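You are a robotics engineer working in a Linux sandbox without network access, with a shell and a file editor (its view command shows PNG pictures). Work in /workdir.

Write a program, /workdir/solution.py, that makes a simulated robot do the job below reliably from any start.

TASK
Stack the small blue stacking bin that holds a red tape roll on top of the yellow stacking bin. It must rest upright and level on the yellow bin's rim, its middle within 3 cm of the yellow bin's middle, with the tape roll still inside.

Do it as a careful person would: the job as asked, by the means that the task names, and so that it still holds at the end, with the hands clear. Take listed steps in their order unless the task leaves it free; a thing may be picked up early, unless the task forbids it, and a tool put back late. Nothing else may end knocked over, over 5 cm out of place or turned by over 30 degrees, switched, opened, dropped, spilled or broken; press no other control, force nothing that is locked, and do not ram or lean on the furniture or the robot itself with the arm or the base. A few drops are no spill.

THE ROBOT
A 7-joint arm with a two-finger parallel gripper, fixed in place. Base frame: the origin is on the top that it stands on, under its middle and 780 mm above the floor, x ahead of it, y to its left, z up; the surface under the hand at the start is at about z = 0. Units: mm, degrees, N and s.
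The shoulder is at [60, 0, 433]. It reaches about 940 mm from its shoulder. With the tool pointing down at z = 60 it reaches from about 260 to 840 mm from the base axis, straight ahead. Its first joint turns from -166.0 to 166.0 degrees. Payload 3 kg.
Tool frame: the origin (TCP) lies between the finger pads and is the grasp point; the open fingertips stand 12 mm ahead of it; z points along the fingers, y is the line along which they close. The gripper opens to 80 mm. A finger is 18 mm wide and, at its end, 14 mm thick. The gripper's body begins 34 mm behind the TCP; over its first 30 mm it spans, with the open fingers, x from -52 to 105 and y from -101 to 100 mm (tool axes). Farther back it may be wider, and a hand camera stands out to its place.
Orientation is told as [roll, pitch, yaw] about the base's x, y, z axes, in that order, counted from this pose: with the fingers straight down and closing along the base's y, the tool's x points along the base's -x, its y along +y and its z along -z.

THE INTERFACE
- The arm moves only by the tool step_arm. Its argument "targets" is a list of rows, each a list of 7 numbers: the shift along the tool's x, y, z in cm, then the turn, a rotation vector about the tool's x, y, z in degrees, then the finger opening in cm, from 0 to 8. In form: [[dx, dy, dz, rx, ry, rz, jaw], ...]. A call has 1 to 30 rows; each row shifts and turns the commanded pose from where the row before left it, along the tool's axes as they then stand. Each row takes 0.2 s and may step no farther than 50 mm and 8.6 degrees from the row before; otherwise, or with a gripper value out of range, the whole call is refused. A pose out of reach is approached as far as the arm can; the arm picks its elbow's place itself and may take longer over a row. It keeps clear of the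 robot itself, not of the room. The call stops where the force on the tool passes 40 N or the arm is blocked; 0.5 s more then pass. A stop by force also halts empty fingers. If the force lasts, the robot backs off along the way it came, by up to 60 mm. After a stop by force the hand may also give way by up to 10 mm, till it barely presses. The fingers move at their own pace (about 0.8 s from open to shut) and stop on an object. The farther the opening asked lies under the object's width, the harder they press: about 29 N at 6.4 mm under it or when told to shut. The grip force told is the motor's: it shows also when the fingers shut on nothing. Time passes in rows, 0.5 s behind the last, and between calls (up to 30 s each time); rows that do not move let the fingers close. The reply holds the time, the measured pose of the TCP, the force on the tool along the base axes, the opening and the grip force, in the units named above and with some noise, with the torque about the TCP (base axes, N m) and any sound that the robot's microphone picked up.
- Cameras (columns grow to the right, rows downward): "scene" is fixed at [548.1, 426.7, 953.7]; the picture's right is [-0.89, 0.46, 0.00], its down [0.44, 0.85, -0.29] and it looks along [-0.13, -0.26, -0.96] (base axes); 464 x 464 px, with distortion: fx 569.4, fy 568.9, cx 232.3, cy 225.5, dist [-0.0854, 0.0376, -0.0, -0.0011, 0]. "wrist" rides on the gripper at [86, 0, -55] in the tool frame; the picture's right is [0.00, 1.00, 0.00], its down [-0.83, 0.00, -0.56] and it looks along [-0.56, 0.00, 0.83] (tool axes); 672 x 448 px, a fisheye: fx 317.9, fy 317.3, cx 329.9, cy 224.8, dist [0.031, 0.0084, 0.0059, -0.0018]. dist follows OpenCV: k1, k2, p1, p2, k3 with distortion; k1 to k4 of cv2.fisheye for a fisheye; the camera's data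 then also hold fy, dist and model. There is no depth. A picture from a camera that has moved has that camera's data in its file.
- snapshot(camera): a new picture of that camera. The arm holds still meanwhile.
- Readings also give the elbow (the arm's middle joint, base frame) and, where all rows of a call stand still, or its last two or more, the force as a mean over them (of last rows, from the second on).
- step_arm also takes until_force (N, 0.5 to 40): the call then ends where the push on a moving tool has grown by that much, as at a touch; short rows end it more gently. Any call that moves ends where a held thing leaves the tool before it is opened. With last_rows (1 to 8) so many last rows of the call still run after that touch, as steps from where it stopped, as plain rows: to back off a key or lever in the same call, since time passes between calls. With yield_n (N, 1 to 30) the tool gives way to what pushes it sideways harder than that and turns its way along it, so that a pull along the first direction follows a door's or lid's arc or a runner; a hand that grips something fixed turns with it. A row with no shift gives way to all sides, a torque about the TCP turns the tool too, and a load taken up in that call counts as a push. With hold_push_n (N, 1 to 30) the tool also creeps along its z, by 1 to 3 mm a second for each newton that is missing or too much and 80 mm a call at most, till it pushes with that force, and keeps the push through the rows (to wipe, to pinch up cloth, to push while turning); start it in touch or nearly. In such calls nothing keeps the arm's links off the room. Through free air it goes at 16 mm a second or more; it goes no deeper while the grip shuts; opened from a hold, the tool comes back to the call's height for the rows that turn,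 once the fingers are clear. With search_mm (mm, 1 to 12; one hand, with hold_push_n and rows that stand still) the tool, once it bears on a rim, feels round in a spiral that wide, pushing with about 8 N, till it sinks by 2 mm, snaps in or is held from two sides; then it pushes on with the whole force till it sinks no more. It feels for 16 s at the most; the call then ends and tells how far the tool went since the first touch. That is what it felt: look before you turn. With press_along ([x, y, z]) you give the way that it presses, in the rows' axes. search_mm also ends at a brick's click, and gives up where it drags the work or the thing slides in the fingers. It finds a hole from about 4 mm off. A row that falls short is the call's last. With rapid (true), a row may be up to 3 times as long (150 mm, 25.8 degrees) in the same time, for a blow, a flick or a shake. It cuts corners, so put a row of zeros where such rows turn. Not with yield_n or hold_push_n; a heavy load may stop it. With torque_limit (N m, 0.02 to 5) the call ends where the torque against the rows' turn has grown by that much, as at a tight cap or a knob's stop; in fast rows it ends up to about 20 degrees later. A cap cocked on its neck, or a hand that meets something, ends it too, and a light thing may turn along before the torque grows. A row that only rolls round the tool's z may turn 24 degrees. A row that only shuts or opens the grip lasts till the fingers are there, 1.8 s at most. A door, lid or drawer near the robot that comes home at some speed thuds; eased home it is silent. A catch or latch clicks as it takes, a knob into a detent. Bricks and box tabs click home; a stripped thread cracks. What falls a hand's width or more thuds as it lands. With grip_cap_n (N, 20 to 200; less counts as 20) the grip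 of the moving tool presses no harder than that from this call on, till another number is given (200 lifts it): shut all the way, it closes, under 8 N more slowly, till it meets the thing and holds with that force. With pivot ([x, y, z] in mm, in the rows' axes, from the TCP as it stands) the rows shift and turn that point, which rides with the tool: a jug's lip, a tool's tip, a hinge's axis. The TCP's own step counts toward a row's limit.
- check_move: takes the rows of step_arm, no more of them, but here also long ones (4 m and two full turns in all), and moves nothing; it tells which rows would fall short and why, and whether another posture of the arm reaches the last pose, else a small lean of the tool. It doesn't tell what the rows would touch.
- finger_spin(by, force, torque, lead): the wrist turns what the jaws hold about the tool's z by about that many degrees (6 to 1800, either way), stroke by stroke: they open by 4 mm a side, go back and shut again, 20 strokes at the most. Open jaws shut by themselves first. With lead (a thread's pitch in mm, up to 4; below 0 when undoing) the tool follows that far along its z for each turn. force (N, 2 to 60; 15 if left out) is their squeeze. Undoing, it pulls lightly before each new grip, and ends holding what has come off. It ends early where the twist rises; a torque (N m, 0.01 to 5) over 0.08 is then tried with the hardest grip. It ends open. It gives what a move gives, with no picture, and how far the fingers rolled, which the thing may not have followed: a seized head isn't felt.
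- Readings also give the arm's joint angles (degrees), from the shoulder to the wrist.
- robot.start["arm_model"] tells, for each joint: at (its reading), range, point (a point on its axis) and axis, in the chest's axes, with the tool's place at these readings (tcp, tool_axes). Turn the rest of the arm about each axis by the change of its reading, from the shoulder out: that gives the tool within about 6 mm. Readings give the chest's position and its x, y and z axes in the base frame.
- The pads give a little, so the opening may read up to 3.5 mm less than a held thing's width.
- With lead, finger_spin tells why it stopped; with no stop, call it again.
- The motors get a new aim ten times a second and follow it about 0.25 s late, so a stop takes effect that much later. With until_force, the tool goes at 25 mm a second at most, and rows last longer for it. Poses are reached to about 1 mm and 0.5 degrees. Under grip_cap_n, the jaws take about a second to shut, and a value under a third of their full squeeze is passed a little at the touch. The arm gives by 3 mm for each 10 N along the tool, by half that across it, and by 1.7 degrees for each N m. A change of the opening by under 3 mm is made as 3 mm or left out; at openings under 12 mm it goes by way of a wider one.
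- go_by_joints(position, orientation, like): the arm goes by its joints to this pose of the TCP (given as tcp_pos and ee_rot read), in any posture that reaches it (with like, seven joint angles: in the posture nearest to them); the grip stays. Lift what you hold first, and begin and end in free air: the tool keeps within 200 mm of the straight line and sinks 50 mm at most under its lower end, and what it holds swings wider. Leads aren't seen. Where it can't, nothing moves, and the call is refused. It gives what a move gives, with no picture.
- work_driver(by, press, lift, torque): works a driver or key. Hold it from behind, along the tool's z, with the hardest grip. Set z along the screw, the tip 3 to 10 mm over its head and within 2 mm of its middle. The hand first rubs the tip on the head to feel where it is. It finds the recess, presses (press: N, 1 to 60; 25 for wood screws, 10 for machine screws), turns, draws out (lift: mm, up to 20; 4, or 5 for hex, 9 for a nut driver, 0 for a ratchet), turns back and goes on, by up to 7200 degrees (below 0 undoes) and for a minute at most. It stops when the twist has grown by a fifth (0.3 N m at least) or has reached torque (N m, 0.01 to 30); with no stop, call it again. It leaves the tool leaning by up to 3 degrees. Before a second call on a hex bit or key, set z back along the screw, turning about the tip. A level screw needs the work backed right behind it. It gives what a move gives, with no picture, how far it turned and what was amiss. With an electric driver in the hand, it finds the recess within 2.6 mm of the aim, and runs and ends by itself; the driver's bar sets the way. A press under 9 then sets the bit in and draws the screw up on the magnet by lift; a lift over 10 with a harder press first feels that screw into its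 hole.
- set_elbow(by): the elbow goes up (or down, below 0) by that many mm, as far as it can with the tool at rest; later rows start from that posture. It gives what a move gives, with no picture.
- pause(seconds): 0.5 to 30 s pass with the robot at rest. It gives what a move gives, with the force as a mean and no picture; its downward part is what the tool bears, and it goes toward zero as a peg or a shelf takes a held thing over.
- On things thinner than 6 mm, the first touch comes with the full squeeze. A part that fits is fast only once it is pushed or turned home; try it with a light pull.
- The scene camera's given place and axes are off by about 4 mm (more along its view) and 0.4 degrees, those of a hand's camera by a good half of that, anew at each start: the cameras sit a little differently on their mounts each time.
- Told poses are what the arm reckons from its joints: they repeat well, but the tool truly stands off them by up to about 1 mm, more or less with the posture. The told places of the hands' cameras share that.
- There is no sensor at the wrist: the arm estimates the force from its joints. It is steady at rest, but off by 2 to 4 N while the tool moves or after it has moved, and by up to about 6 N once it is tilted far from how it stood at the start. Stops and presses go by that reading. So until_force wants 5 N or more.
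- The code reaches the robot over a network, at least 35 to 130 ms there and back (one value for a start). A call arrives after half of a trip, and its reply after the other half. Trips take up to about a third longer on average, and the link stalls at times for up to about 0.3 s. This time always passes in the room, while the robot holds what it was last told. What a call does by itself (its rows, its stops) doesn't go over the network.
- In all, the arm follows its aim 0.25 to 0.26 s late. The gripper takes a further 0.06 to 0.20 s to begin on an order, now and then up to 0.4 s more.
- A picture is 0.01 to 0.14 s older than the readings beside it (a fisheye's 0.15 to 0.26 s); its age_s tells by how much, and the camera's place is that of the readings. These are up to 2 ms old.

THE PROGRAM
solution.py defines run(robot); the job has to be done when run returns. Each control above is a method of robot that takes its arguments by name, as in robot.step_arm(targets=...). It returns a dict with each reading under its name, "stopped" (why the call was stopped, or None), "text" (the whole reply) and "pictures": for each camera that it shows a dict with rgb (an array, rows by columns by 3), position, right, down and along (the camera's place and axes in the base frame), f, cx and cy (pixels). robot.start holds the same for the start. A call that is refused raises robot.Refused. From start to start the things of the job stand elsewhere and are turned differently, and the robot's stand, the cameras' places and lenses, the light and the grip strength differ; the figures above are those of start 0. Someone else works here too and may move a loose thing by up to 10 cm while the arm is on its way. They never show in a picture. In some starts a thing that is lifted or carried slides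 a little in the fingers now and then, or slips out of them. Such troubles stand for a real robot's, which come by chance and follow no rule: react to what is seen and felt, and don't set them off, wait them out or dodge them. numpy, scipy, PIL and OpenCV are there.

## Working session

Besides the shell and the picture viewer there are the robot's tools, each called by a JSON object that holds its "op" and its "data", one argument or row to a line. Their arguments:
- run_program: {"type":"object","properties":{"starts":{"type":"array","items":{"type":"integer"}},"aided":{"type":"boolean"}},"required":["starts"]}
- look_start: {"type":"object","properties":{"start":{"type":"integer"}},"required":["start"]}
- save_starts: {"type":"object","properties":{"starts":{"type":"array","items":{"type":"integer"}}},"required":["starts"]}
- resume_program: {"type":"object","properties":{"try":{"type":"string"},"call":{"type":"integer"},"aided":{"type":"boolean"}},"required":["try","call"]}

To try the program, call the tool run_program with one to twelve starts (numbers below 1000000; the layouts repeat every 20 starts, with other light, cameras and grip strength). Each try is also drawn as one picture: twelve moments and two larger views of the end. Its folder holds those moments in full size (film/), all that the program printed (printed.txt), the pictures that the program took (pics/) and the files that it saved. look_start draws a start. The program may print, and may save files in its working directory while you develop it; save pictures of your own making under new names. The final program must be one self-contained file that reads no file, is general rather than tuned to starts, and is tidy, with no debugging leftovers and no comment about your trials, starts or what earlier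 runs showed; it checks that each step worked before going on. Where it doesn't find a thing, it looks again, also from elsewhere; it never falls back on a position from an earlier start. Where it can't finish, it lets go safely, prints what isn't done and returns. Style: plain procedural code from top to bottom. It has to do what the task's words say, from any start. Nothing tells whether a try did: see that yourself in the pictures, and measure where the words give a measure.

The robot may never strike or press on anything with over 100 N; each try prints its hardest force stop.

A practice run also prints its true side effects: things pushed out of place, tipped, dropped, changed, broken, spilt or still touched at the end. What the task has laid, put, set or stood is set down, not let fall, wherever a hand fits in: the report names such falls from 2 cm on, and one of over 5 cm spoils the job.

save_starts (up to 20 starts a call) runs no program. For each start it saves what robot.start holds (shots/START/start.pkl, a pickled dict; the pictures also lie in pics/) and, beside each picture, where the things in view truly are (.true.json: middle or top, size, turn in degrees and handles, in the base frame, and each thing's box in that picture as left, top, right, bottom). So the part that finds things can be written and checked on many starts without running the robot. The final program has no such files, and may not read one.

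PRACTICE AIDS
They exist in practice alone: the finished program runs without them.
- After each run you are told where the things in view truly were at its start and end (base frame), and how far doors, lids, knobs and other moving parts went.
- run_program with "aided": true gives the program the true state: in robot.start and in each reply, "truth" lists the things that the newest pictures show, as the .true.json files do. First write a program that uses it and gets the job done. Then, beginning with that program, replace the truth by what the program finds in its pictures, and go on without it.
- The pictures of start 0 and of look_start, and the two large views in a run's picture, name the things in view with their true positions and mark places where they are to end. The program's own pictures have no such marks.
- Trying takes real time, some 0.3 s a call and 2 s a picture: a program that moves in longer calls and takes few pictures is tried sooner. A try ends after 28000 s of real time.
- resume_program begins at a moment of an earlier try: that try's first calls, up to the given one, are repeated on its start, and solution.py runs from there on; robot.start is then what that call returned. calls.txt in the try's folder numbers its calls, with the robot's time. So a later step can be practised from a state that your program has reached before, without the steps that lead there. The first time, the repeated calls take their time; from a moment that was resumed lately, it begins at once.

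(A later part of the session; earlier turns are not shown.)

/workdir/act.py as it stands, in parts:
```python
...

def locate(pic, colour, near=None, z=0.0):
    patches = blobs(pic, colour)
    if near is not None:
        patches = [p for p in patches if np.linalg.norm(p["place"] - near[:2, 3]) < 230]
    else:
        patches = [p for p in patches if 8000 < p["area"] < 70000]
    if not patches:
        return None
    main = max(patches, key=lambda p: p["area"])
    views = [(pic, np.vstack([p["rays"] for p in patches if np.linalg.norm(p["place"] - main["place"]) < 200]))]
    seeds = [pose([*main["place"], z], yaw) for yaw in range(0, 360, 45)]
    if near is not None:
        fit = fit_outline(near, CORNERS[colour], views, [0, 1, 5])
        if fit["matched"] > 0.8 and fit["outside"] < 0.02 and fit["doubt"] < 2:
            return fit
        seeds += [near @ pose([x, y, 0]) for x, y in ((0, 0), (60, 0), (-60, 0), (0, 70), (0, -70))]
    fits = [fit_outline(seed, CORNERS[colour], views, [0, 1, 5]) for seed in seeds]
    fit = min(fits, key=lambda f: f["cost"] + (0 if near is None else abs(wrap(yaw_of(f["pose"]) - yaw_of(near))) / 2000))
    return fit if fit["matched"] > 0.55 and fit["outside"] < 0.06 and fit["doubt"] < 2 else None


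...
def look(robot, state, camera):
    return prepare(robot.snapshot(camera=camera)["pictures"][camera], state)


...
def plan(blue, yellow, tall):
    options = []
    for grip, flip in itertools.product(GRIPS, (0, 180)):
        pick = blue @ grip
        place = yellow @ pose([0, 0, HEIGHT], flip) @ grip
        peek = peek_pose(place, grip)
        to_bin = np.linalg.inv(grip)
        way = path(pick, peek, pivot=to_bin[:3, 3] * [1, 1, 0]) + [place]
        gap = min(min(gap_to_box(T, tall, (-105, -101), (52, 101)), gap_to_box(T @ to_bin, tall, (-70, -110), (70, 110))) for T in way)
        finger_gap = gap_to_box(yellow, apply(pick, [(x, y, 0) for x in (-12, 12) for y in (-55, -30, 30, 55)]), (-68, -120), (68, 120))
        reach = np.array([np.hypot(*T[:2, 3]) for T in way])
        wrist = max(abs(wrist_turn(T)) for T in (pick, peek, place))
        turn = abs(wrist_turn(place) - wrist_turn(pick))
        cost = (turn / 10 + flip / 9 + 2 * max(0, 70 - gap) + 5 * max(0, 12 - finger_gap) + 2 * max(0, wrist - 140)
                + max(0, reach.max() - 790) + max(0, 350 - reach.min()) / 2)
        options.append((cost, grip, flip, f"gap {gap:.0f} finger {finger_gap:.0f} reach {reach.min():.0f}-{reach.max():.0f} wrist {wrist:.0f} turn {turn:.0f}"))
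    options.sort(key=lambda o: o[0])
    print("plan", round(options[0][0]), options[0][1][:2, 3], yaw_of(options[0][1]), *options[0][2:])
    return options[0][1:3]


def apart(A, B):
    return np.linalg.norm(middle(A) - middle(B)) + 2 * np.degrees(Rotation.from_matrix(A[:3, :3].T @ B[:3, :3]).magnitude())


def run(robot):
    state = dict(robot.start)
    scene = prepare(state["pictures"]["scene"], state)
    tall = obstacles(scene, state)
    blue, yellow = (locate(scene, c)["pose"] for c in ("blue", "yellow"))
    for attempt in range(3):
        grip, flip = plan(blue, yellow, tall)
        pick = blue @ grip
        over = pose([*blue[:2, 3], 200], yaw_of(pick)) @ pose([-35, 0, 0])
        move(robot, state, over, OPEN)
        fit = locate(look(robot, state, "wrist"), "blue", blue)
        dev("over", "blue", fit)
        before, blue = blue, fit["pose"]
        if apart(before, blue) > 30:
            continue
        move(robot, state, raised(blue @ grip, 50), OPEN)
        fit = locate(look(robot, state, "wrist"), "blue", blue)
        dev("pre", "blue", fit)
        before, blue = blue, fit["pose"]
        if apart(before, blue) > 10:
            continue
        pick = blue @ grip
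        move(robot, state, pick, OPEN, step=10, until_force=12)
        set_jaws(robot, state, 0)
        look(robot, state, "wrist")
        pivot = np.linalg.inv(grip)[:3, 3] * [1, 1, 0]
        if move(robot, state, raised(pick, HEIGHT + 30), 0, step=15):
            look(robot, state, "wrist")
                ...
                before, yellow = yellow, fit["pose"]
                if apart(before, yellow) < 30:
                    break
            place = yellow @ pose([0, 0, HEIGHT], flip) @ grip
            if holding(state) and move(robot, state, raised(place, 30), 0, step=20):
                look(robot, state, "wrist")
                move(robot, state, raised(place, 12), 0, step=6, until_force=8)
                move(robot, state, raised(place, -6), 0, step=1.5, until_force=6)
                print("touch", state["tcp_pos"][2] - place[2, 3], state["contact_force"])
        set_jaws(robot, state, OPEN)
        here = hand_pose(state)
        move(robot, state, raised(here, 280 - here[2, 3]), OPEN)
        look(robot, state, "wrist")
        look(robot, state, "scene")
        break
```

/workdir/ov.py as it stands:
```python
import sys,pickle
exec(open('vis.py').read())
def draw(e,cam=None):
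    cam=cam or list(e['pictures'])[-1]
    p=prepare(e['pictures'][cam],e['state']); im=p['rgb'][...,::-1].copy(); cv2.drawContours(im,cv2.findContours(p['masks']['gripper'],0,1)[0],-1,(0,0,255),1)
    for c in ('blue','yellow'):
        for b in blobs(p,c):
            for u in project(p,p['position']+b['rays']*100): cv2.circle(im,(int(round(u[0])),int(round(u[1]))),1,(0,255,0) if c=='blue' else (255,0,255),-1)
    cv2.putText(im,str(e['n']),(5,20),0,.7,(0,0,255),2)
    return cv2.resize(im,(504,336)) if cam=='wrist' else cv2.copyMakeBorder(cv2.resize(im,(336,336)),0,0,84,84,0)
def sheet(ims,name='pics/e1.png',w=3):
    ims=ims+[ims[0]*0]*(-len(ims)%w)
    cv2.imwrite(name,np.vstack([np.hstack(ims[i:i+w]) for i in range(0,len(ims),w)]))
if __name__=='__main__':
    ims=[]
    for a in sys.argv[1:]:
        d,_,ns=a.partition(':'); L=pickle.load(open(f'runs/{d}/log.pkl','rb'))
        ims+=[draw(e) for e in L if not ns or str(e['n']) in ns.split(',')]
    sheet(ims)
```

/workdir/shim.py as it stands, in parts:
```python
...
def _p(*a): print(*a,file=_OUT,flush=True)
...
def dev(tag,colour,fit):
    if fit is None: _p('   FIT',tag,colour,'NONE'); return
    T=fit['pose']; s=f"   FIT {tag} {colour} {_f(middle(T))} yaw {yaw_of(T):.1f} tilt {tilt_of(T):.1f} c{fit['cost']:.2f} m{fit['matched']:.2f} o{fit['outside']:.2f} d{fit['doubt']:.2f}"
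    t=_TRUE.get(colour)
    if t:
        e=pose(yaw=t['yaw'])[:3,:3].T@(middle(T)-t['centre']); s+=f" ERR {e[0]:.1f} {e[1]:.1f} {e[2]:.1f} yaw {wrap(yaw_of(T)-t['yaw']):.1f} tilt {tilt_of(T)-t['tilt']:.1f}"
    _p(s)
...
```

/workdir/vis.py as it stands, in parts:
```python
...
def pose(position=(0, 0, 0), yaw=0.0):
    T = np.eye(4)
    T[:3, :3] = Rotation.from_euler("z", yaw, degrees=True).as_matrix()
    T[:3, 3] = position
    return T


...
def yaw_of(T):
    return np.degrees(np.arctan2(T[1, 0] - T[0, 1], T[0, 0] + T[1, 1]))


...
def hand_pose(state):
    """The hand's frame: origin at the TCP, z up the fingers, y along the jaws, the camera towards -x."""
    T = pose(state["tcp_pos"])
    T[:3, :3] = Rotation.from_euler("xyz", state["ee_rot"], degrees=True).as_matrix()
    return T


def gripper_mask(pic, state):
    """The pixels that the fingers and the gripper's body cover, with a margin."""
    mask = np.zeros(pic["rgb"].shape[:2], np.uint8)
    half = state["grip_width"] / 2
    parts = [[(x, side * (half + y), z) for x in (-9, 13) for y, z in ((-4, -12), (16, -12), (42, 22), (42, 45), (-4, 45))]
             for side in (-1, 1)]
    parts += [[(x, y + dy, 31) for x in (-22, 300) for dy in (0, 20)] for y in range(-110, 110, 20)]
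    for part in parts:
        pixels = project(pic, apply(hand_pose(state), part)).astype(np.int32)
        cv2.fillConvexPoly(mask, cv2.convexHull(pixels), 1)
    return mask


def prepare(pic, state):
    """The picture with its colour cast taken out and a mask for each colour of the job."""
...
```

```bash
cd /workdir; python3 - <<'E'
s=open('act.py').read()
s=s.replace("def locate(pic, colour, near=None, z=0.0):","def locate(pic, colour, near=None, z=0.0, free=[0, 1, 5]):").replace("views, [0, 1, 5])","views, free)")
s=s.replace('''    return prepare(robot.snapshot(camera=camera)["pictures"][camera], state)''','''    pic = dict(robot.snapshot(camera=camera)["pictures"][camera])
    if camera == "wrist":
        pic["position"] = pic["position"] + hand_pose(state)[:3, :3] @ state["mount"]
    return prepare(pic, state)''')
s=s.replace("state = dict(robot.start)","state = dict(robot.start, mount=np.zeros(3))")
s=s.replace('''"blue", blue)
        dev("over", "blue", fit)
''','''"blue", blue, free=[0, 1, 2, 5])
        dev("over", "blue", fit)
        state["mount"][2] -= fit["pose"][2, 3]
        fit["pose"][2, 3] = 0
''')
s=s.replace('fit["outside"] < 0.06','fit["outside"] < 0.15')
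s=s.replace('''apart(before, blue) > 10''','''apart(before, blue) > 15''')
open('act.py','w').write(s)
E
cat > t4.py <<'E'
exec(open('vis.py').read()); exec(open('act.py').read())
import pickle
for i in range(12):
    L=pickle.load(open(f'runs/005_start{i}/log.pkl','rb')); line=f'{i}'; dz=0
    for k,e in enumerate(L[1:3]):
        t=e['truth']['blue']; T=pose([*t['centre'][:2],0],t['yaw']); p=prepare(e['pictures']['wrist'],e['state']); p['position']=p['position']-[0,0,dz]
        f=locate(p,'blue',T@pose([5,5,0],1),free=[0,1,5] if k else [0,1,2,5]); E=np.linalg.inv(T)@f['pose']; dz=E[2,3]
        line+=f" | {E[0,3]:5.1f} {E[1,3]:5.1f} {dz:5.1f} {yaw_of(E):5.1f} c{f['cost']:.2f} m{f['matched']:.2f} o{f['outside']:.2f} d{f['doubt']:.2f}"
    print(line)
E
python3 t4.py;cat vis.py act.py shim.py > solution.py
```

```text
0 |   1.1  -2.1   5.7  -0.2 c0.07 m1.00 o0.00 d0.22 |  -0.1   1.9   0.0   0.0 c0.21 m0.82 o0.00 d1.28
1 |   0.6  -7.4  -5.4  -0.2 c0.08 m1.00 o0.00 d0.23 |   1.3  -5.7   0.0  -0.3 c0.23 m0.74 o0.00 d1.00
2 |  -1.6  -0.7   0.5   0.0 c0.11 m1.00 o0.00 d0.23 |  -1.0  -2.1   0.0  -0.1 c0.20 m0.77 o0.00 d1.11
3 |   2.6  -4.0   3.0  -0.2 c0.07 m1.00 o0.00 d0.22 |   1.8  -2.5   0.0  -0.4 c0.18 m0.80 o0.00 d1.03
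4 |  -0.4  -4.3   0.1  -0.3 c0.06 m0.99 o0.00 d0.23 |  -1.4  -1.4   0.0   0.2 c0.20 m0.79 o0.00 d0.41
5 |  -0.0   1.2   2.2  -0.3 c0.36 m0.76 o0.08 d0.26 |  -0.1   0.3   0.0  -0.2 c0.09 m0.92 o0.00 d0.98
6 |   0.1  -1.8  -2.9   0.1 c0.10 m0.96 o0.00 d0.23 |   0.5  -1.9   0.0   0.2 c0.22 m0.80 o0.00 d0.55
7 |   0.4   1.5  -1.8   0.1 c0.09 m1.00 o0.00 d0.22 |   0.9   1.3   0.0  -0.2 c0.22 m0.75 o0.00 d0.99
8 |  -0.3  -1.2   1.6   0.0 c0.08 m0.97 o0.00 d0.23 |  -1.0   0.4   0.0   0.2 c0.23 m0.75 o0.00 d0.41
9 |   2.5  -3.3   0.0  -0.5 c0.06 m1.00 o0.00 d0.22 |   1.0  -3.3   0.0  -0.2 c0.22 m0.77 o0.00 d0.53
10 |  -2.1  -1.5  -1.8  -0.4 c0.06 m1.00 o0.00 d0.22 |  -2.3  -1.3   0.0  -0.2 c0.21 m0.80 o0.00 d0.57
11 |   0.7   2.0  -2.5   0.1 c0.07 m1.00 o0.00 d0.22 |   0.7   1.9   0.0   0.0 c0.13 m0.88 o0.00 d0.90
```

{"op": "run_program", "data": {
  "starts": [0,1,3,5,6,8,9,10,12,13,15,16],
  "aided": true
}}

```text
start 0: the program ran to its end; ended at 25 s after 19 calls; force stops 0; side effects: none; picture: runs/006_start0/film.png
truly, at the start (base frame, mm): parts bin middle [370.0, 219.0, 38.0], turned 0.0 degrees; kit bin middle [616.0, 168.0, 38.0], turned 156.0 degrees; field coil middle [545.0, -204.0, 172.0], turned -1.0 degrees; field coil middle [591.0, -205.0, 172.0], turned -1.0 degrees; tape roll middle [370.0, 219.0, 14.0], turned 0.0 degrees; field coil middle [639.0, -205.0, 171.0], turned 0.0 degrees; field coil middle [545.0, -262.0, 172.0], turned 1.0 degrees; field coil middle [591.0, -262.0, 172.0], turned -2.0 degrees; field coil middle [686.0, -205.0, 172.0], turned 1.0 degrees
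truly, at the end (base frame, mm): parts bin middle [618.0, 167.0, 113.0], turned -24.0 degrees; kit bin middle [616.0, 168.0, 38.0], turned 156.0 degrees; tape roll middle [618.0, 167.0, 89.0], turned -24.0 degrees
plan 21 [-65.   0.] 89.99999999999999 180 gap 139 finger 183 reach 379-603 wrist 10 turn 8
touch 0.5000000000000284 [0.3, -0.1, -1.2]

start 1: the program crashed; ended at 0 s after 0 calls; force stops 0; side effects: none; picture: runs/006_start1/film.png
truly, at the start (base frame, mm): parts bin middle [628.0, 120.0, 38.0], turned 90.0 degrees; kit bin middle [688.0, 461.0, 38.0], turned -176.0 degrees; tape roll middle [628.0, 120.0, 14.0], turned 90.0 degrees; field coil middle [854.0, 295.0, 172.0], turned 89.0 degrees; field coil middle [855.0, 342.0, 172.0], turned 89.0 degrees; field coil middle [855.0, 389.0, 171.0], turned 90.0 degrees
truly, at the end (base frame, mm): parts bin middle [628.0, 120.0, 38.0], turned 90.0 degrees; kit bin middle [688.0, 461.0, 38.0], turned -176.0 degrees; tape roll middle [628.0, 120.0, 14.0], turned 90.0 degrees; field coil middle [854.0, 295.0, 172.0], turned 89.0 degrees; field coil middle [855.0, 342.0, 172.0], turned 89.0 degrees; field coil middle [855.0, 389.0, 171.0], turned 90.0 degrees
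Traceback (most recent call last):
  File "solution.py", line 439, in run
    try: _run(_Spy(robot))
         ~~~~^^^^^^^^^^^^^
  File "solution.py", line 355, in run
    blue, yellow = (locate(scene, c)["pose"] for c in ("blue", "yellow"))
    ^^^^^^^^^^^^
  File "solution.py", line 355, in <genexpr>
    blue, yellow = (locate(scene, c)["pose"] for c in ("blue", "yellow"))
                    ~~~~~~~~~~~~~~~~^^^^^^^^
TypeError: 'NoneType' object is not subscriptable

start 3: the program ran to its end; ended at 24 s after 19 calls; force stops 0; side effects: none; picture: runs/006_start3/film.png
truly, at the start (base frame, mm): parts bin middle [541.0, 70.0, 38.0], turned 90.0 degrees; kit bin middle [449.0, 287.0, 38.0], turned 73.0 degrees; tape roll middle [541.0, 70.0, 14.0], turned 90.0 degrees; tape roll middle [591.0, -320.0, 10.0], turned 90.0 degrees
truly, at the end (base frame, mm): parts bin middle [452.0, 290.0, 113.0], turned 73.0 degrees; kit bin middle [449.0, 287.0, 38.0], turned 73.0 degrees; tape roll middle [458.0, 312.0, 89.0], turned 73.0 degrees; field coil middle [804.0, 245.0, 172.0], turned 89.0 degrees; field coil middle [805.0, 292.0, 172.0], turned 89.0 degrees; field coil middle [805.0, 339.0, 171.0], turned 90.0 degrees
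plan 4 [-65.   0.] 89.99999999999999 0 gap 115 finger 128 reach 481-545 wrist 135 turn 44
touch 9.600000000000023 [-0.7, 0.5, 0.0]

start 5: the program crashed; ended at 0 s after 0 calls; force stops 0; side effects: none; picture: runs/006_start5/film.png
truly, at the start (base frame, mm): parts bin middle [488.0, 233.0, 38.0], turned 135.0 degrees; kit bin middle [342.0, 394.0, 38.0], turned 37.0 degrees; tape roll middle [488.0, 233.0, 14.0], turned 135.0 degrees
truly, at the end (base frame, mm): parts bin middle [488.0, 233.0, 38.0], turned 135.0 degrees; kit bin middle [342.0, 394.0, 38.0], turned 37.0 degrees; tape roll middle [488.0, 233.0, 14.0], turned 135.0 degrees
Traceback (most recent call last):
  File "solution.py", line 439, in run
    try: _run(_Spy(robot))
         ~~~~^^^^^^^^^^^^^
  File "solution.py", line 355, in run
    blue, yellow = (locate(scene, c)["pose"] for c in ("blue", "yellow"))
    ^^^^^^^^^^^^
  File "solution.py", line 355, in <genexpr>
    blue, yellow = (locate(scene, c)["pose"] for c in ("blue", "yellow"))
                    ~~~~~~~~~~~~~~~~^^^^^^^^
TypeError: 'NoneType' object is not subscriptable

start 6: the program ran to its end; ended at 29 s after 19 calls; force stops 0; side effects: none; picture: runs/006_start6/film.png
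truly, at the start (base frame, mm): parts bin middle [550.0, 163.0, 38.0], turned 90.0 degrees; kit bin middle [615.0, 346.0, 38.0], turned -86.0 degrees; tape roll middle [550.0, 163.0, 14.0], turned 90.0 degrees
truly, at the end (base frame, mm): parts bin middle [613.0, 345.0, 113.0], turned -86.0 degrees; kit bin middle [615.0, 346.0, 38.0], turned -86.0 degrees; tape roll middle [614.0, 345.0, 89.0], turned -85.0 degrees; field coil middle [855.0, 433.0, 172.0], turned 91.0 degrees; field coil middle [855.0, 386.0, 172.0], turned 91.0 degrees; field coil middle [854.0, 480.0, 171.0], turned 92.0 degrees; field coil middle [855.0, 339.0, 171.0], turned 90.0 degrees; field coil middle [855.0, 292.0, 172.0], turned 89.0 degrees; field coil middle [854.0, 245.0, 172.0], turned 89.0 degrees; field coil middle [912.0, 432.0, 172.0], turned 89.0 degrees; field coil middle [912.0, 386.0, 172.0], turned 91.0 degrees; field coil middle [912.0, 480.0, 172.0], turned 91.0 degrees; field coil middle [912.0, 339.0, 172.0], turned 91.0 degrees; field coil middle [911.0, 292.0, 172.0], turned 88.0 degrees; field coil middle [912.0, 245.0, 172.0], turned 91.0 degrees; field coil middle [969.0, 432.0, 171.0], turned 91.0 degrees
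plan 20 [-65.   0.] 89.99999999999999 0 gap 83 finger 120 reach 530-735 wrist 125 turn 200
touch 0.7000000000000881 [-0.9, 0.6, -0.9]

start 8: the program ran to its end; ended at 26 s after 19 calls; force stops 0; side effects: none; picture: runs/006_start8/film.png
truly, at the start (base frame, mm): parts bin middle [370.0, 243.0, 38.0], turned 0.0 degrees; kit bin middle [725.0, 228.0, 38.0], turned -94.0 degrees; tape roll middle [370.0, 243.0, 14.0], turned 0.0 degrees
truly, at the end (base frame, mm): parts bin middle [724.0, 227.0, 113.0], turned -94.0 degrees; kit bin middle [725.0, 228.0, 38.0], turned -94.0 degrees; tape roll middle [724.0, 227.0, 89.0], turned -94.0 degrees
plan 8 [-65.   0.] 89.99999999999999 0 gap 280 finger 240 reach 390-782 wrist 71 turn 77
touch 0.9000000000000341 [-0.3, 0.0, -1.4]

start 9: the program crashed; ended at 0 s after 0 calls; force stops 0; side effects: none; picture: runs/006_start9/film.png
truly, at the start (base frame, mm): parts bin middle [470.0, 292.0, 38.0], turned 0.0 degrees; kit bin middle [844.0, 60.0, 38.0], turned 154.0 degrees; tape roll middle [470.0, 292.0, 14.0], turned 0.0 degrees; tape roll middle [80.0, 242.0, 10.0], turned 0.0 degrees; copper coil middle [-2.0, 352.0, 8.0], turned 4.0 degrees
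truly, at the end (base frame, mm): parts bin middle [470.0, 292.0, 38.0], turned 0.0 degrees; kit bin middle [844.0, 60.0, 38.0], turned 154.0 degrees; tape roll middle [470.0, 292.0, 14.0], turned 0.0 degrees; tape roll middle [80.0, 242.0, 10.0], turned 0.0 degrees; copper coil middle [-2.0, 352.0, 8.0], turned 4.0 degrees
Traceback (most recent call last):
  File "solution.py", line 439, in run
    try: _run(_Spy(robot))
         ~~~~^^^^^^^^^^^^^
  File "solution.py", line 355, in run
    blue, yellow = (locate(scene, c)["pose"] for c in ("blue", "yellow"))
    ^^^^^^^^^^^^
  File "solution.py", line 355, in <genexpr>
    blue, yellow = (locate(scene, c)["pose"] for c in ("blue", "yellow"))
                    ~~~~~~~~~~~~~~~~^^^^^^^^
TypeError: 'NoneType' object is not subscriptable

start 10: the program ran to its end; ended at 33 s after 20 calls; force stops 0; side effects: none; picture: runs/006_start10/film.png
truly, at the start (base frame, mm): parts bin middle [500.0, 236.0, 38.0], turned 90.0 degrees; kit bin middle [525.0, 444.0, 38.0], turned -126.0 degrees
truly, at the end (base frame, mm): parts bin middle [525.0, 446.0, 113.0], turned -126.0 degrees; kit bin middle [525.0, 444.0, 38.0], turned -126.0 degrees; tape roll middle [527.0, 445.0, 89.0], turned -124.0 degrees; field coil middle [805.0, 482.0, 172.0], turned 91.0 degrees; field coil middle [804.0, 530.0, 171.0], turned 92.0 degrees; field coil middle [805.0, 436.0, 172.0], turned 91.0 degrees; field coil middle [805.0, 389.0, 171.0], turned 90.0 degrees; field coil middle [805.0, 342.0, 172.0], turned 89.0 degrees; field coil middle [862.0, 482.0, 172.0], turned 89.0 degrees; field coil middle [862.0, 530.0, 172.0], turned 91.0 degrees; field coil middle [862.0, 436.0, 172.0], turned 91.0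 degrees; field coil middle [804.0, 295.0, 172.0], turned 89.0 degrees; field coil middle [862.0, 389.0, 172.0], turned 91.0 degrees; field coil middle [861.0, 342.0, 172.0], turned 88.0 degrees; field coil middle [919.0, 482.0, 171.0], turned 91.0 degrees; field coil middle [919.0, 530.0, 172.0], turned 91.0 degrees
plan 24 [-65.   0.] 89.99999999999999 0 gap 110 finger 119 reach 499-749 wrist 125 turn 238
touch 0.10000000000000853 [-1.0, 0.2, 0.5]

start 12: the program ran to its end; ended at 27 s after 19 calls; force stops 0; side effects: none; picture: runs/006_start12/film.png
truly, at the start (base frame, mm): parts bin middle [470.0, 272.0, 38.0], turned 0.0 degrees; kit bin middle [764.0, 173.0, 38.0], turned -157.0 degrees; tape roll middle [470.0, 272.0, 14.0], turned 0.0 degrees
truly, at the end (base frame, mm): parts bin middle [762.0, 178.0, 113.0], turned -158.0 degrees; kit bin middle [764.0, 173.0, 38.0], turned -157.0 degrees; tape roll middle [762.0, 178.0, 89.0], turned -157.0 degrees; field coil middle [691.0, -205.0, 172.0], turned -1.0 degrees; field coil middle [739.0, -205.0, 171.0], turned 0.0 degrees; field coil middle [645.0, -204.0, 172.0], turned -1.0 degrees; field coil middle [786.0, -205.0, 172.0], turned 1.0 degrees; field coil middle [832.0, -205.0, 172.0], turned 0.0 degrees; field coil middle [880.0, -204.0, 171.0], turned 2.0 degrees
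plan 14 [65.  0.] 89.99999999999999 0 gap 198 finger 64 reach 605-764 wrist 127 turn 142
touch 0.5000000000000426 [0.6, -0.5, -2.9]

start 13: the program ran to its end; ended at 36 s after 21 calls; force stops 0; side effects: none; picture: runs/006_start13/film.png
truly, at the start (base frame, mm): parts bin middle [482.0, 511.0, 38.0], turned 135.0 degrees; kit bin middle [141.0, 675.0, 38.0], turned -93.0 degrees; tape roll middle [482.0, 511.0, 14.0], turned 135.0 degrees; tape roll middle [793.0, 270.0, 10.0], turned 135.0 degrees; lacing cord cone middle [849.0, 354.0, 68.0], turned 135.0 degrees; copper coil middle [530.0, -109.0, 8.0], turned 139.0 degrees
truly, at the end (base frame, mm): parts bin middle [139.0, 673.0, 113.0], turned -92.0 degrees; kit bin middle [141.0, 675.0, 38.0], turned -93.0 degrees; tape roll middle [140.0, 673.0, 89.0], turned -91.0 degrees; field coil middle [300.0, 908.0, 171.0], turned 137.0 degrees; field coil middle [334.0, 875.0, 172.0], turned 135.0 degrees; field coil middle [367.0, 842.0, 172.0], turned 136.0 degrees; field coil middle [400.0, 808.0, 171.0], turned 135.0 degrees; field coil middle [341.0, 949.0, 172.0], turned 136.0 degrees; field coil middle [375.0, 915.0, 172.0], turned 134.0 degrees; field coil middle [434.0, 776.0, 172.0], turned 134.0 degrees; field coil middle [407.0, 882.0, 172.0], turned 136.0 degrees; field coil middle [441.0, 849.0, 172.0], turned 136.0 degrees; field coil middle [466.0, 742.0, 172.0], turned 134.0 degrees; field coil middle [474.0, 815.0, 172.0], turned 133.0 degrees; field coil middle [381.0, 990.0, 172.0], turned 136.0 degrees; field coil middle [415.0, 955.0, 171.0], turned 136.0 degrees
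plan 27 [-65.   0.] 89.99999999999999 0 gap 83 finger 247 reach 589-758 wrist 138 turn 265
touch 0.10000000000007958 [-0.3, 0.2, -0.2]

start 15: the program ran to its end; ended at 29 s after 19 calls; force stops 0; side effects: none; picture: runs/006_start15/film.png
truly, at the start (base frame, mm): parts bin middle [465.0, 70.0, 38.0], turned 90.0 degrees; kit bin middle [393.0, 331.0, 38.0], turned -37.0 degrees; tape roll middle [465.0, 70.0, 14.0], turned 90.0 degrees
truly, at the end (base frame, mm): parts bin middle [393.0, 328.0, 113.0], turned -38.0 degrees; kit bin middle [393.0, 331.0, 38.0], turned -37.0 degrees; tape roll middle [393.0, 328.0, 89.0], turned -38.0 degrees
plan 14 [65.  0.] 89.99999999999999 0 gap 1000 finger 64 reach 472-528 wrist 119 turn 144
touch -0.1999999999999602 [-0.2, 0.2, -0.9]

start 16: the program ran to its end; ended at 28 s after 19 calls; force stops 0; side effects: none; picture: runs/006_start16/film.png
truly, at the start (base frame, mm): parts bin middle [550.0, 222.0, 38.0], turned 90.0 degrees; kit bin middle [491.0, 505.0, 38.0], turned 117.0 degrees; tape roll middle [550.0, 222.0, 14.0], turned 90.0 degrees; tape roll middle [600.0, -168.0, 10.0], turned 90.0 degrees
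truly, at the end (base frame, mm): parts bin middle [490.0, 506.0, 113.0], turned 118.0 degrees; kit bin middle [491.0, 505.0, 38.0], turned 117.0 degrees; tape roll middle [490.0, 506.0, 89.0], turned 118.0 degrees; field coil middle [855.0, 436.0, 172.0], turned 91.0 degrees; field coil middle [855.0, 482.0, 172.0], turned 90.0 degrees; field coil middle [855.0, 389.0, 171.0], turned 90.0 degrees; field coil middle [854.0, 530.0, 171.0], turned 92.0 degrees; field coil middle [855.0, 341.0, 172.0], turned 89.0 degrees; field coil middle [854.0, 295.0, 172.0], turned 89.0 degrees; field coil middle [912.0, 388.0, 172.0], turned 91.0 degrees
plan 0 [-65.   0.] 89.99999999999999 0 gap 130 finger 216 reach 583-753 wrist 122 turn 3
touch 0.5 [-1.1, 0.1, -1.0]
```

```bash
cd /workdir; cut -c1-230 runs/006_start3/dev.txt; grep -h "peek" runs/006_*/dev.txt; grep -h "blue" runs/006_start13/dev.txt | cut -c1-200; python3 ov.py 006_start3:7,9,11,13,18,19 006_start1:0 006_start16:11 006_start13:12
```

```text
#0 start n0 t0.0 [479 -80 284] [0 0 0] w80.0 g0 F[0 0 0] q[23 -7 -34 151 -7 36 -6] |blue [541 70 38] y90 t0 |yellow [449 287 38] y73 t0 |tape [541 70 14] y90 t0
#1 step_arm n26 t6.6 [573 64 200] [-0 -0 -180] w40.0 g0 F[-2 -0 1] q[18 18 -10 134 7 28 -178]
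#2 snapshot wrist
   FIT over blue [544 73 40] yaw 89.7 tilt 0.0 c0.06 m1.00 o0.00 d0.22 ERR 3.5 -3.5 2.2 yaw -0.3 tilt 0.0
#3 step_arm n3 t8.0 [544 9 102] [0 0 180] w40.0 g0 F[-1 0 1] q[10 30 -6 137 14 13 -189]
#4 snapshot wrist
   FIT pre blue [542 72 38] yaw 89.6 tilt 0.0 c0.19 m0.81 o0.00 d0.97 ERR 2.3 -1.2 -0.5 yaw -0.4 tilt 0.0
#5 step_arm n6 t10.7 [542 7 53] [0 0 180] w40.0 g0 F[-0 0 2] q[6 39 -3 134 14 8 -189]
#6 step_arm n1 t11.9 [542 7 52] [0 0 180] w3.8 g36 F[-2 0 1] q[6 39 -3 134 14 8 -189] |blue [541 72 38] y90 t0 |tape [541 72 14] y90 t0
#7 snapshot wrist
#8 step_arm n7 t14.0 [542 8 157] [0 -0 179] w3.8 g36 F[1 -0 -2] q[13 21 -10 140 9 20 -185] |blue [541 73 133] y89 t1 |tape [540 96 108] y89 t1
#9 snapshot wrist |blue [541 73 132] y89 t1
#10 step_arm n11 t16.9 [485 250 158] [-0 -0 163] w3.8 g36 F[0 -2 -3] q[42 22 -10 138 12 21 -142] |blue [503 312 134] y73 t0 |tape [508 335 110] y73 t0
#11 snapshot wrist |blue [502 313 134] y73 t0
   FIT peek yellow [453 289 38] yaw 73.5 tilt 0.0 c0.27 m0.80 o0.00 d0.40 ERR 3.0 -2.7 -0.5 yaw 0.5 tilt 0.0
#12 step_arm n3 t18.3 [434 228 157] [-0 -0 163] w3.8 g36 F[2 0 -2] q[43 17 -10 148 11 16 -140] |blue [452 290 133] y73 t0 |tape [458 312 109] y73 t0
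#13 snapshot wrist
#14 step_arm n3 t19.7 [434 227 139] [0 -0 163] w3.8 g36 F[-0 -1 -0] q[42 20 -8 147 12 13 -141] |blue [452 289 115] y73 t1 |tape [458 311 91] y73 t1
#15 step_arm n13 t21.3 [434 227 137] [-0 -0 163] w3.8 g36 F[-1 0 0] q[41 20 -7 147 13 13 -142] |blue [452 290 113] y73 t0 |tape [458 312 89] y73 t0 STOP stopped in row 5: the force on the tool changed by as much as was aske
#16 step_arm n1 t22.5 [434 227 136] [0 0 163] w39.8 g0 F[-1 -1 1] q[42 21 -8 147 12 13 -140]
#17 step_arm n4 t24.0 [434 227 280] [0 0 163] w39.8 g0 F[1 2 -0] q[45 -4 -14 149 -2 35 -130]
#18 snapshot wrist
#19 snapshot scene
   FIT peek yellow [618 168 38] yaw 155.8 tilt 0.0 c0.01 m1.00 o0.00 d0.35 ERR -2.0 -0.9 -0.5 yaw -0.2 tilt 0.0
   FIT peek yellow [525 447 38] yaw -125.8 tilt 0.0 c0.05 m0.98 o0.00 d0.46 ERR -2.1 -1.8 -0.5 yaw 0.2 tilt 0.0
   FIT peek yellow [763 174 38] yaw -157.4 tilt 0.0 c0.16 m0.91 o0.00 d0.35 ERR 0.2 -1.4 -0.5 yaw -0.4 tilt 0.0
   FIT peek yellow [137 673 38] yaw -92.7 tilt 0.0 c0.12 m0.96 o0.00 d0.43 ERR 2.4 -3.8 -0.5 yaw 0.3 tilt 0.0
   FIT peek yellow [395 331 38] yaw -37.7 tilt 0.0 c0.15 m0.89 o0.00 d0.46 ERR 1.6 0.7 -0.5 yaw -0.7 tilt 0.0
   FIT peek yellow [493 507 38] yaw 117.9 tilt 0.0 c0.11 m0.97 o0.00 d0.43 ERR 1.0 -2.3 -0.5 yaw 0.9 tilt 0.0
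   FIT peek yellow [453 289 38] yaw 73.5 tilt 0.0 c0.27 m0.80 o0.00 d0.40 ERR 3.0 -2.7 -0.5 yaw 0.5 tilt 0.0
   FIT peek yellow [611 346 38] yaw -85.8 tilt 0.0 c0.04 m0.99 o0.00 d0.39 ERR 0.1 -4.4 -0.5 yaw 0.2 tilt 0.0
   FIT peek yellow [722 228 38] yaw -93.4 tilt 0.0 c0.18 m0.83 o0.00 d0.45 ERR 0.2 -3.3 -0.5 yaw 0.6 tilt 0.0
#0 start n0 t0.0 [510 232 300] [0 0 0] w79.9 g0 F[0 0 0] q[27 4 1 135 -0 41 27] |blue [482 511 38] y135 t0 |yellow [141 675 38] y-93 t0 |tape [482 511 14] y135 t0
   FIT over blue [484 515 38] yaw 134.7 tilt 0.0 c0.07 m0.99 o0.00 d0.23 ERR 1.6 -3.9 -0.3 yaw -0.3 tilt 0.0
   FIT pre blue [482 512 38] yaw 134.8 tilt 0.0 c0.20 m0.79 o0.00 d1.05 ERR 0.5 -1.1 -0.5 yaw -0.2 tilt 0.0
#7 step_arm n1 t15.1 [529 466 52] [-0 0 -135] w4.0 g23 F[-1 1 3] q[21 60 25 92 -38 36 -158] |blue [481 512 38] y135 t0 |tape [481 512 14] y135 t0
#9 step_arm n8 t17.5 [529 466 156] [0 -0 -135] w4.0 g23 F[-0 -1 -2] q[17 48 31 99 -34 44 -160] |blue [481 512 141] y135 t1 |tape [481 511 117] y135 t1
#11 step_arm n30 t24.5 [127 658 158] [0 -0 46] w4.0 g23 F[-1 -1 0] q[83 41 1 101 -2 37 40] |blue [175 613 143] y-44 t1 |tape [176 615 119] y-43 t1
#12 step_arm n8 t26.7 [93 703 158] [0 -0 -2] w4.0 g22 F[1 -0 -1] q[93 48 -7 88 7 44 86] |blue [92 637 143] y-92 t0 |tape [94 638 119] y-91 t0
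#13 snapshot wrist |blue [92 637 144] y-92 t0 |tape [94 638 120] y-91 t0
#14 step_arm n3 t28.2 [140 738 157] [0 0 -3] w4.0 g23 F[-1 0 -3] q[89 55 -7 75 8 50 83] |blue [138 672 142] y-93 t0 |tape [140 672 118] y-91 t0
#16 step_arm n3 t29.8 [141 738 139] [-0 0 -3] w4.0 g23 F[-1 1 1] q[89 57 -7 74 8 49 83] |blue [139 672 124] y-93 t0 |tape [141 672 100] y-91 t0
#17 step_arm n12 t32.9 [140 738 127] [0 0 -2] w4.0 g23 F[-0 0 -0] q[88 59 -6 73 7 49 83] |blue [139 673 113] y-92 t0 |tape [140 673 89] y-91 t0 STOP stopped in row 12: the force on the tool changed by
```

View /workdir/pics/e1.png

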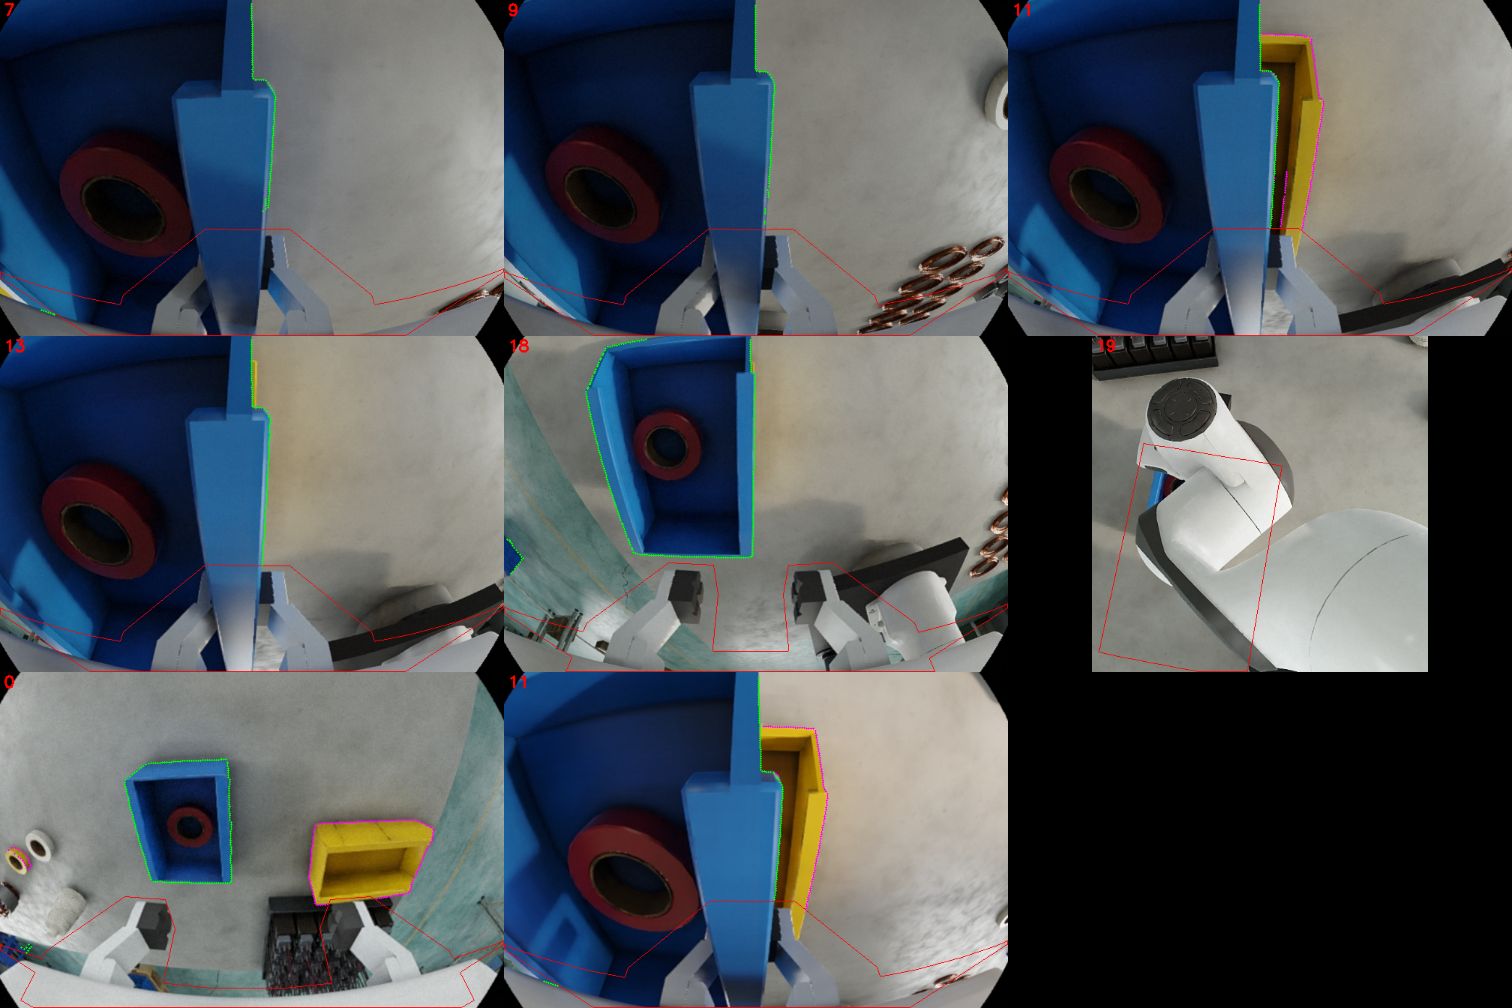

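```bash
cd /workdir; python3 - <<'E'
s=open('vis.py').read()
s=s.replace('''    half = state["grip_width"] / 2
''','''    if np.linalg.norm(pic["position"] - state["tcp_pos"]) > 150:
        return mask
    half = state["grip_width"] / 2
''')
open('vis.py','w').write(s)
s=open('act.py').read()
s=s.replace('print("plan"','_p("plan"').replace('print("touch"','_p("touch"')
open('act.py','w').write(s)
E
cat vis.py act.py shim.py > solution.py; python3 - <<'E'
import os; os.chdir('/workdir')
exec(open('vis.py').read()); exec(open('act.py').read())
import pickle
for i in (1,5,9):
    s=pickle.load(open(f'shots/{i}/start.pkl','rb')); sc=prepare(s['pictures']['scene'],s)
    print([locate(sc,c) is not None for c in('blue','yellow')])
E
```

```text
[True, True]
[True, True]
[True, True]
```

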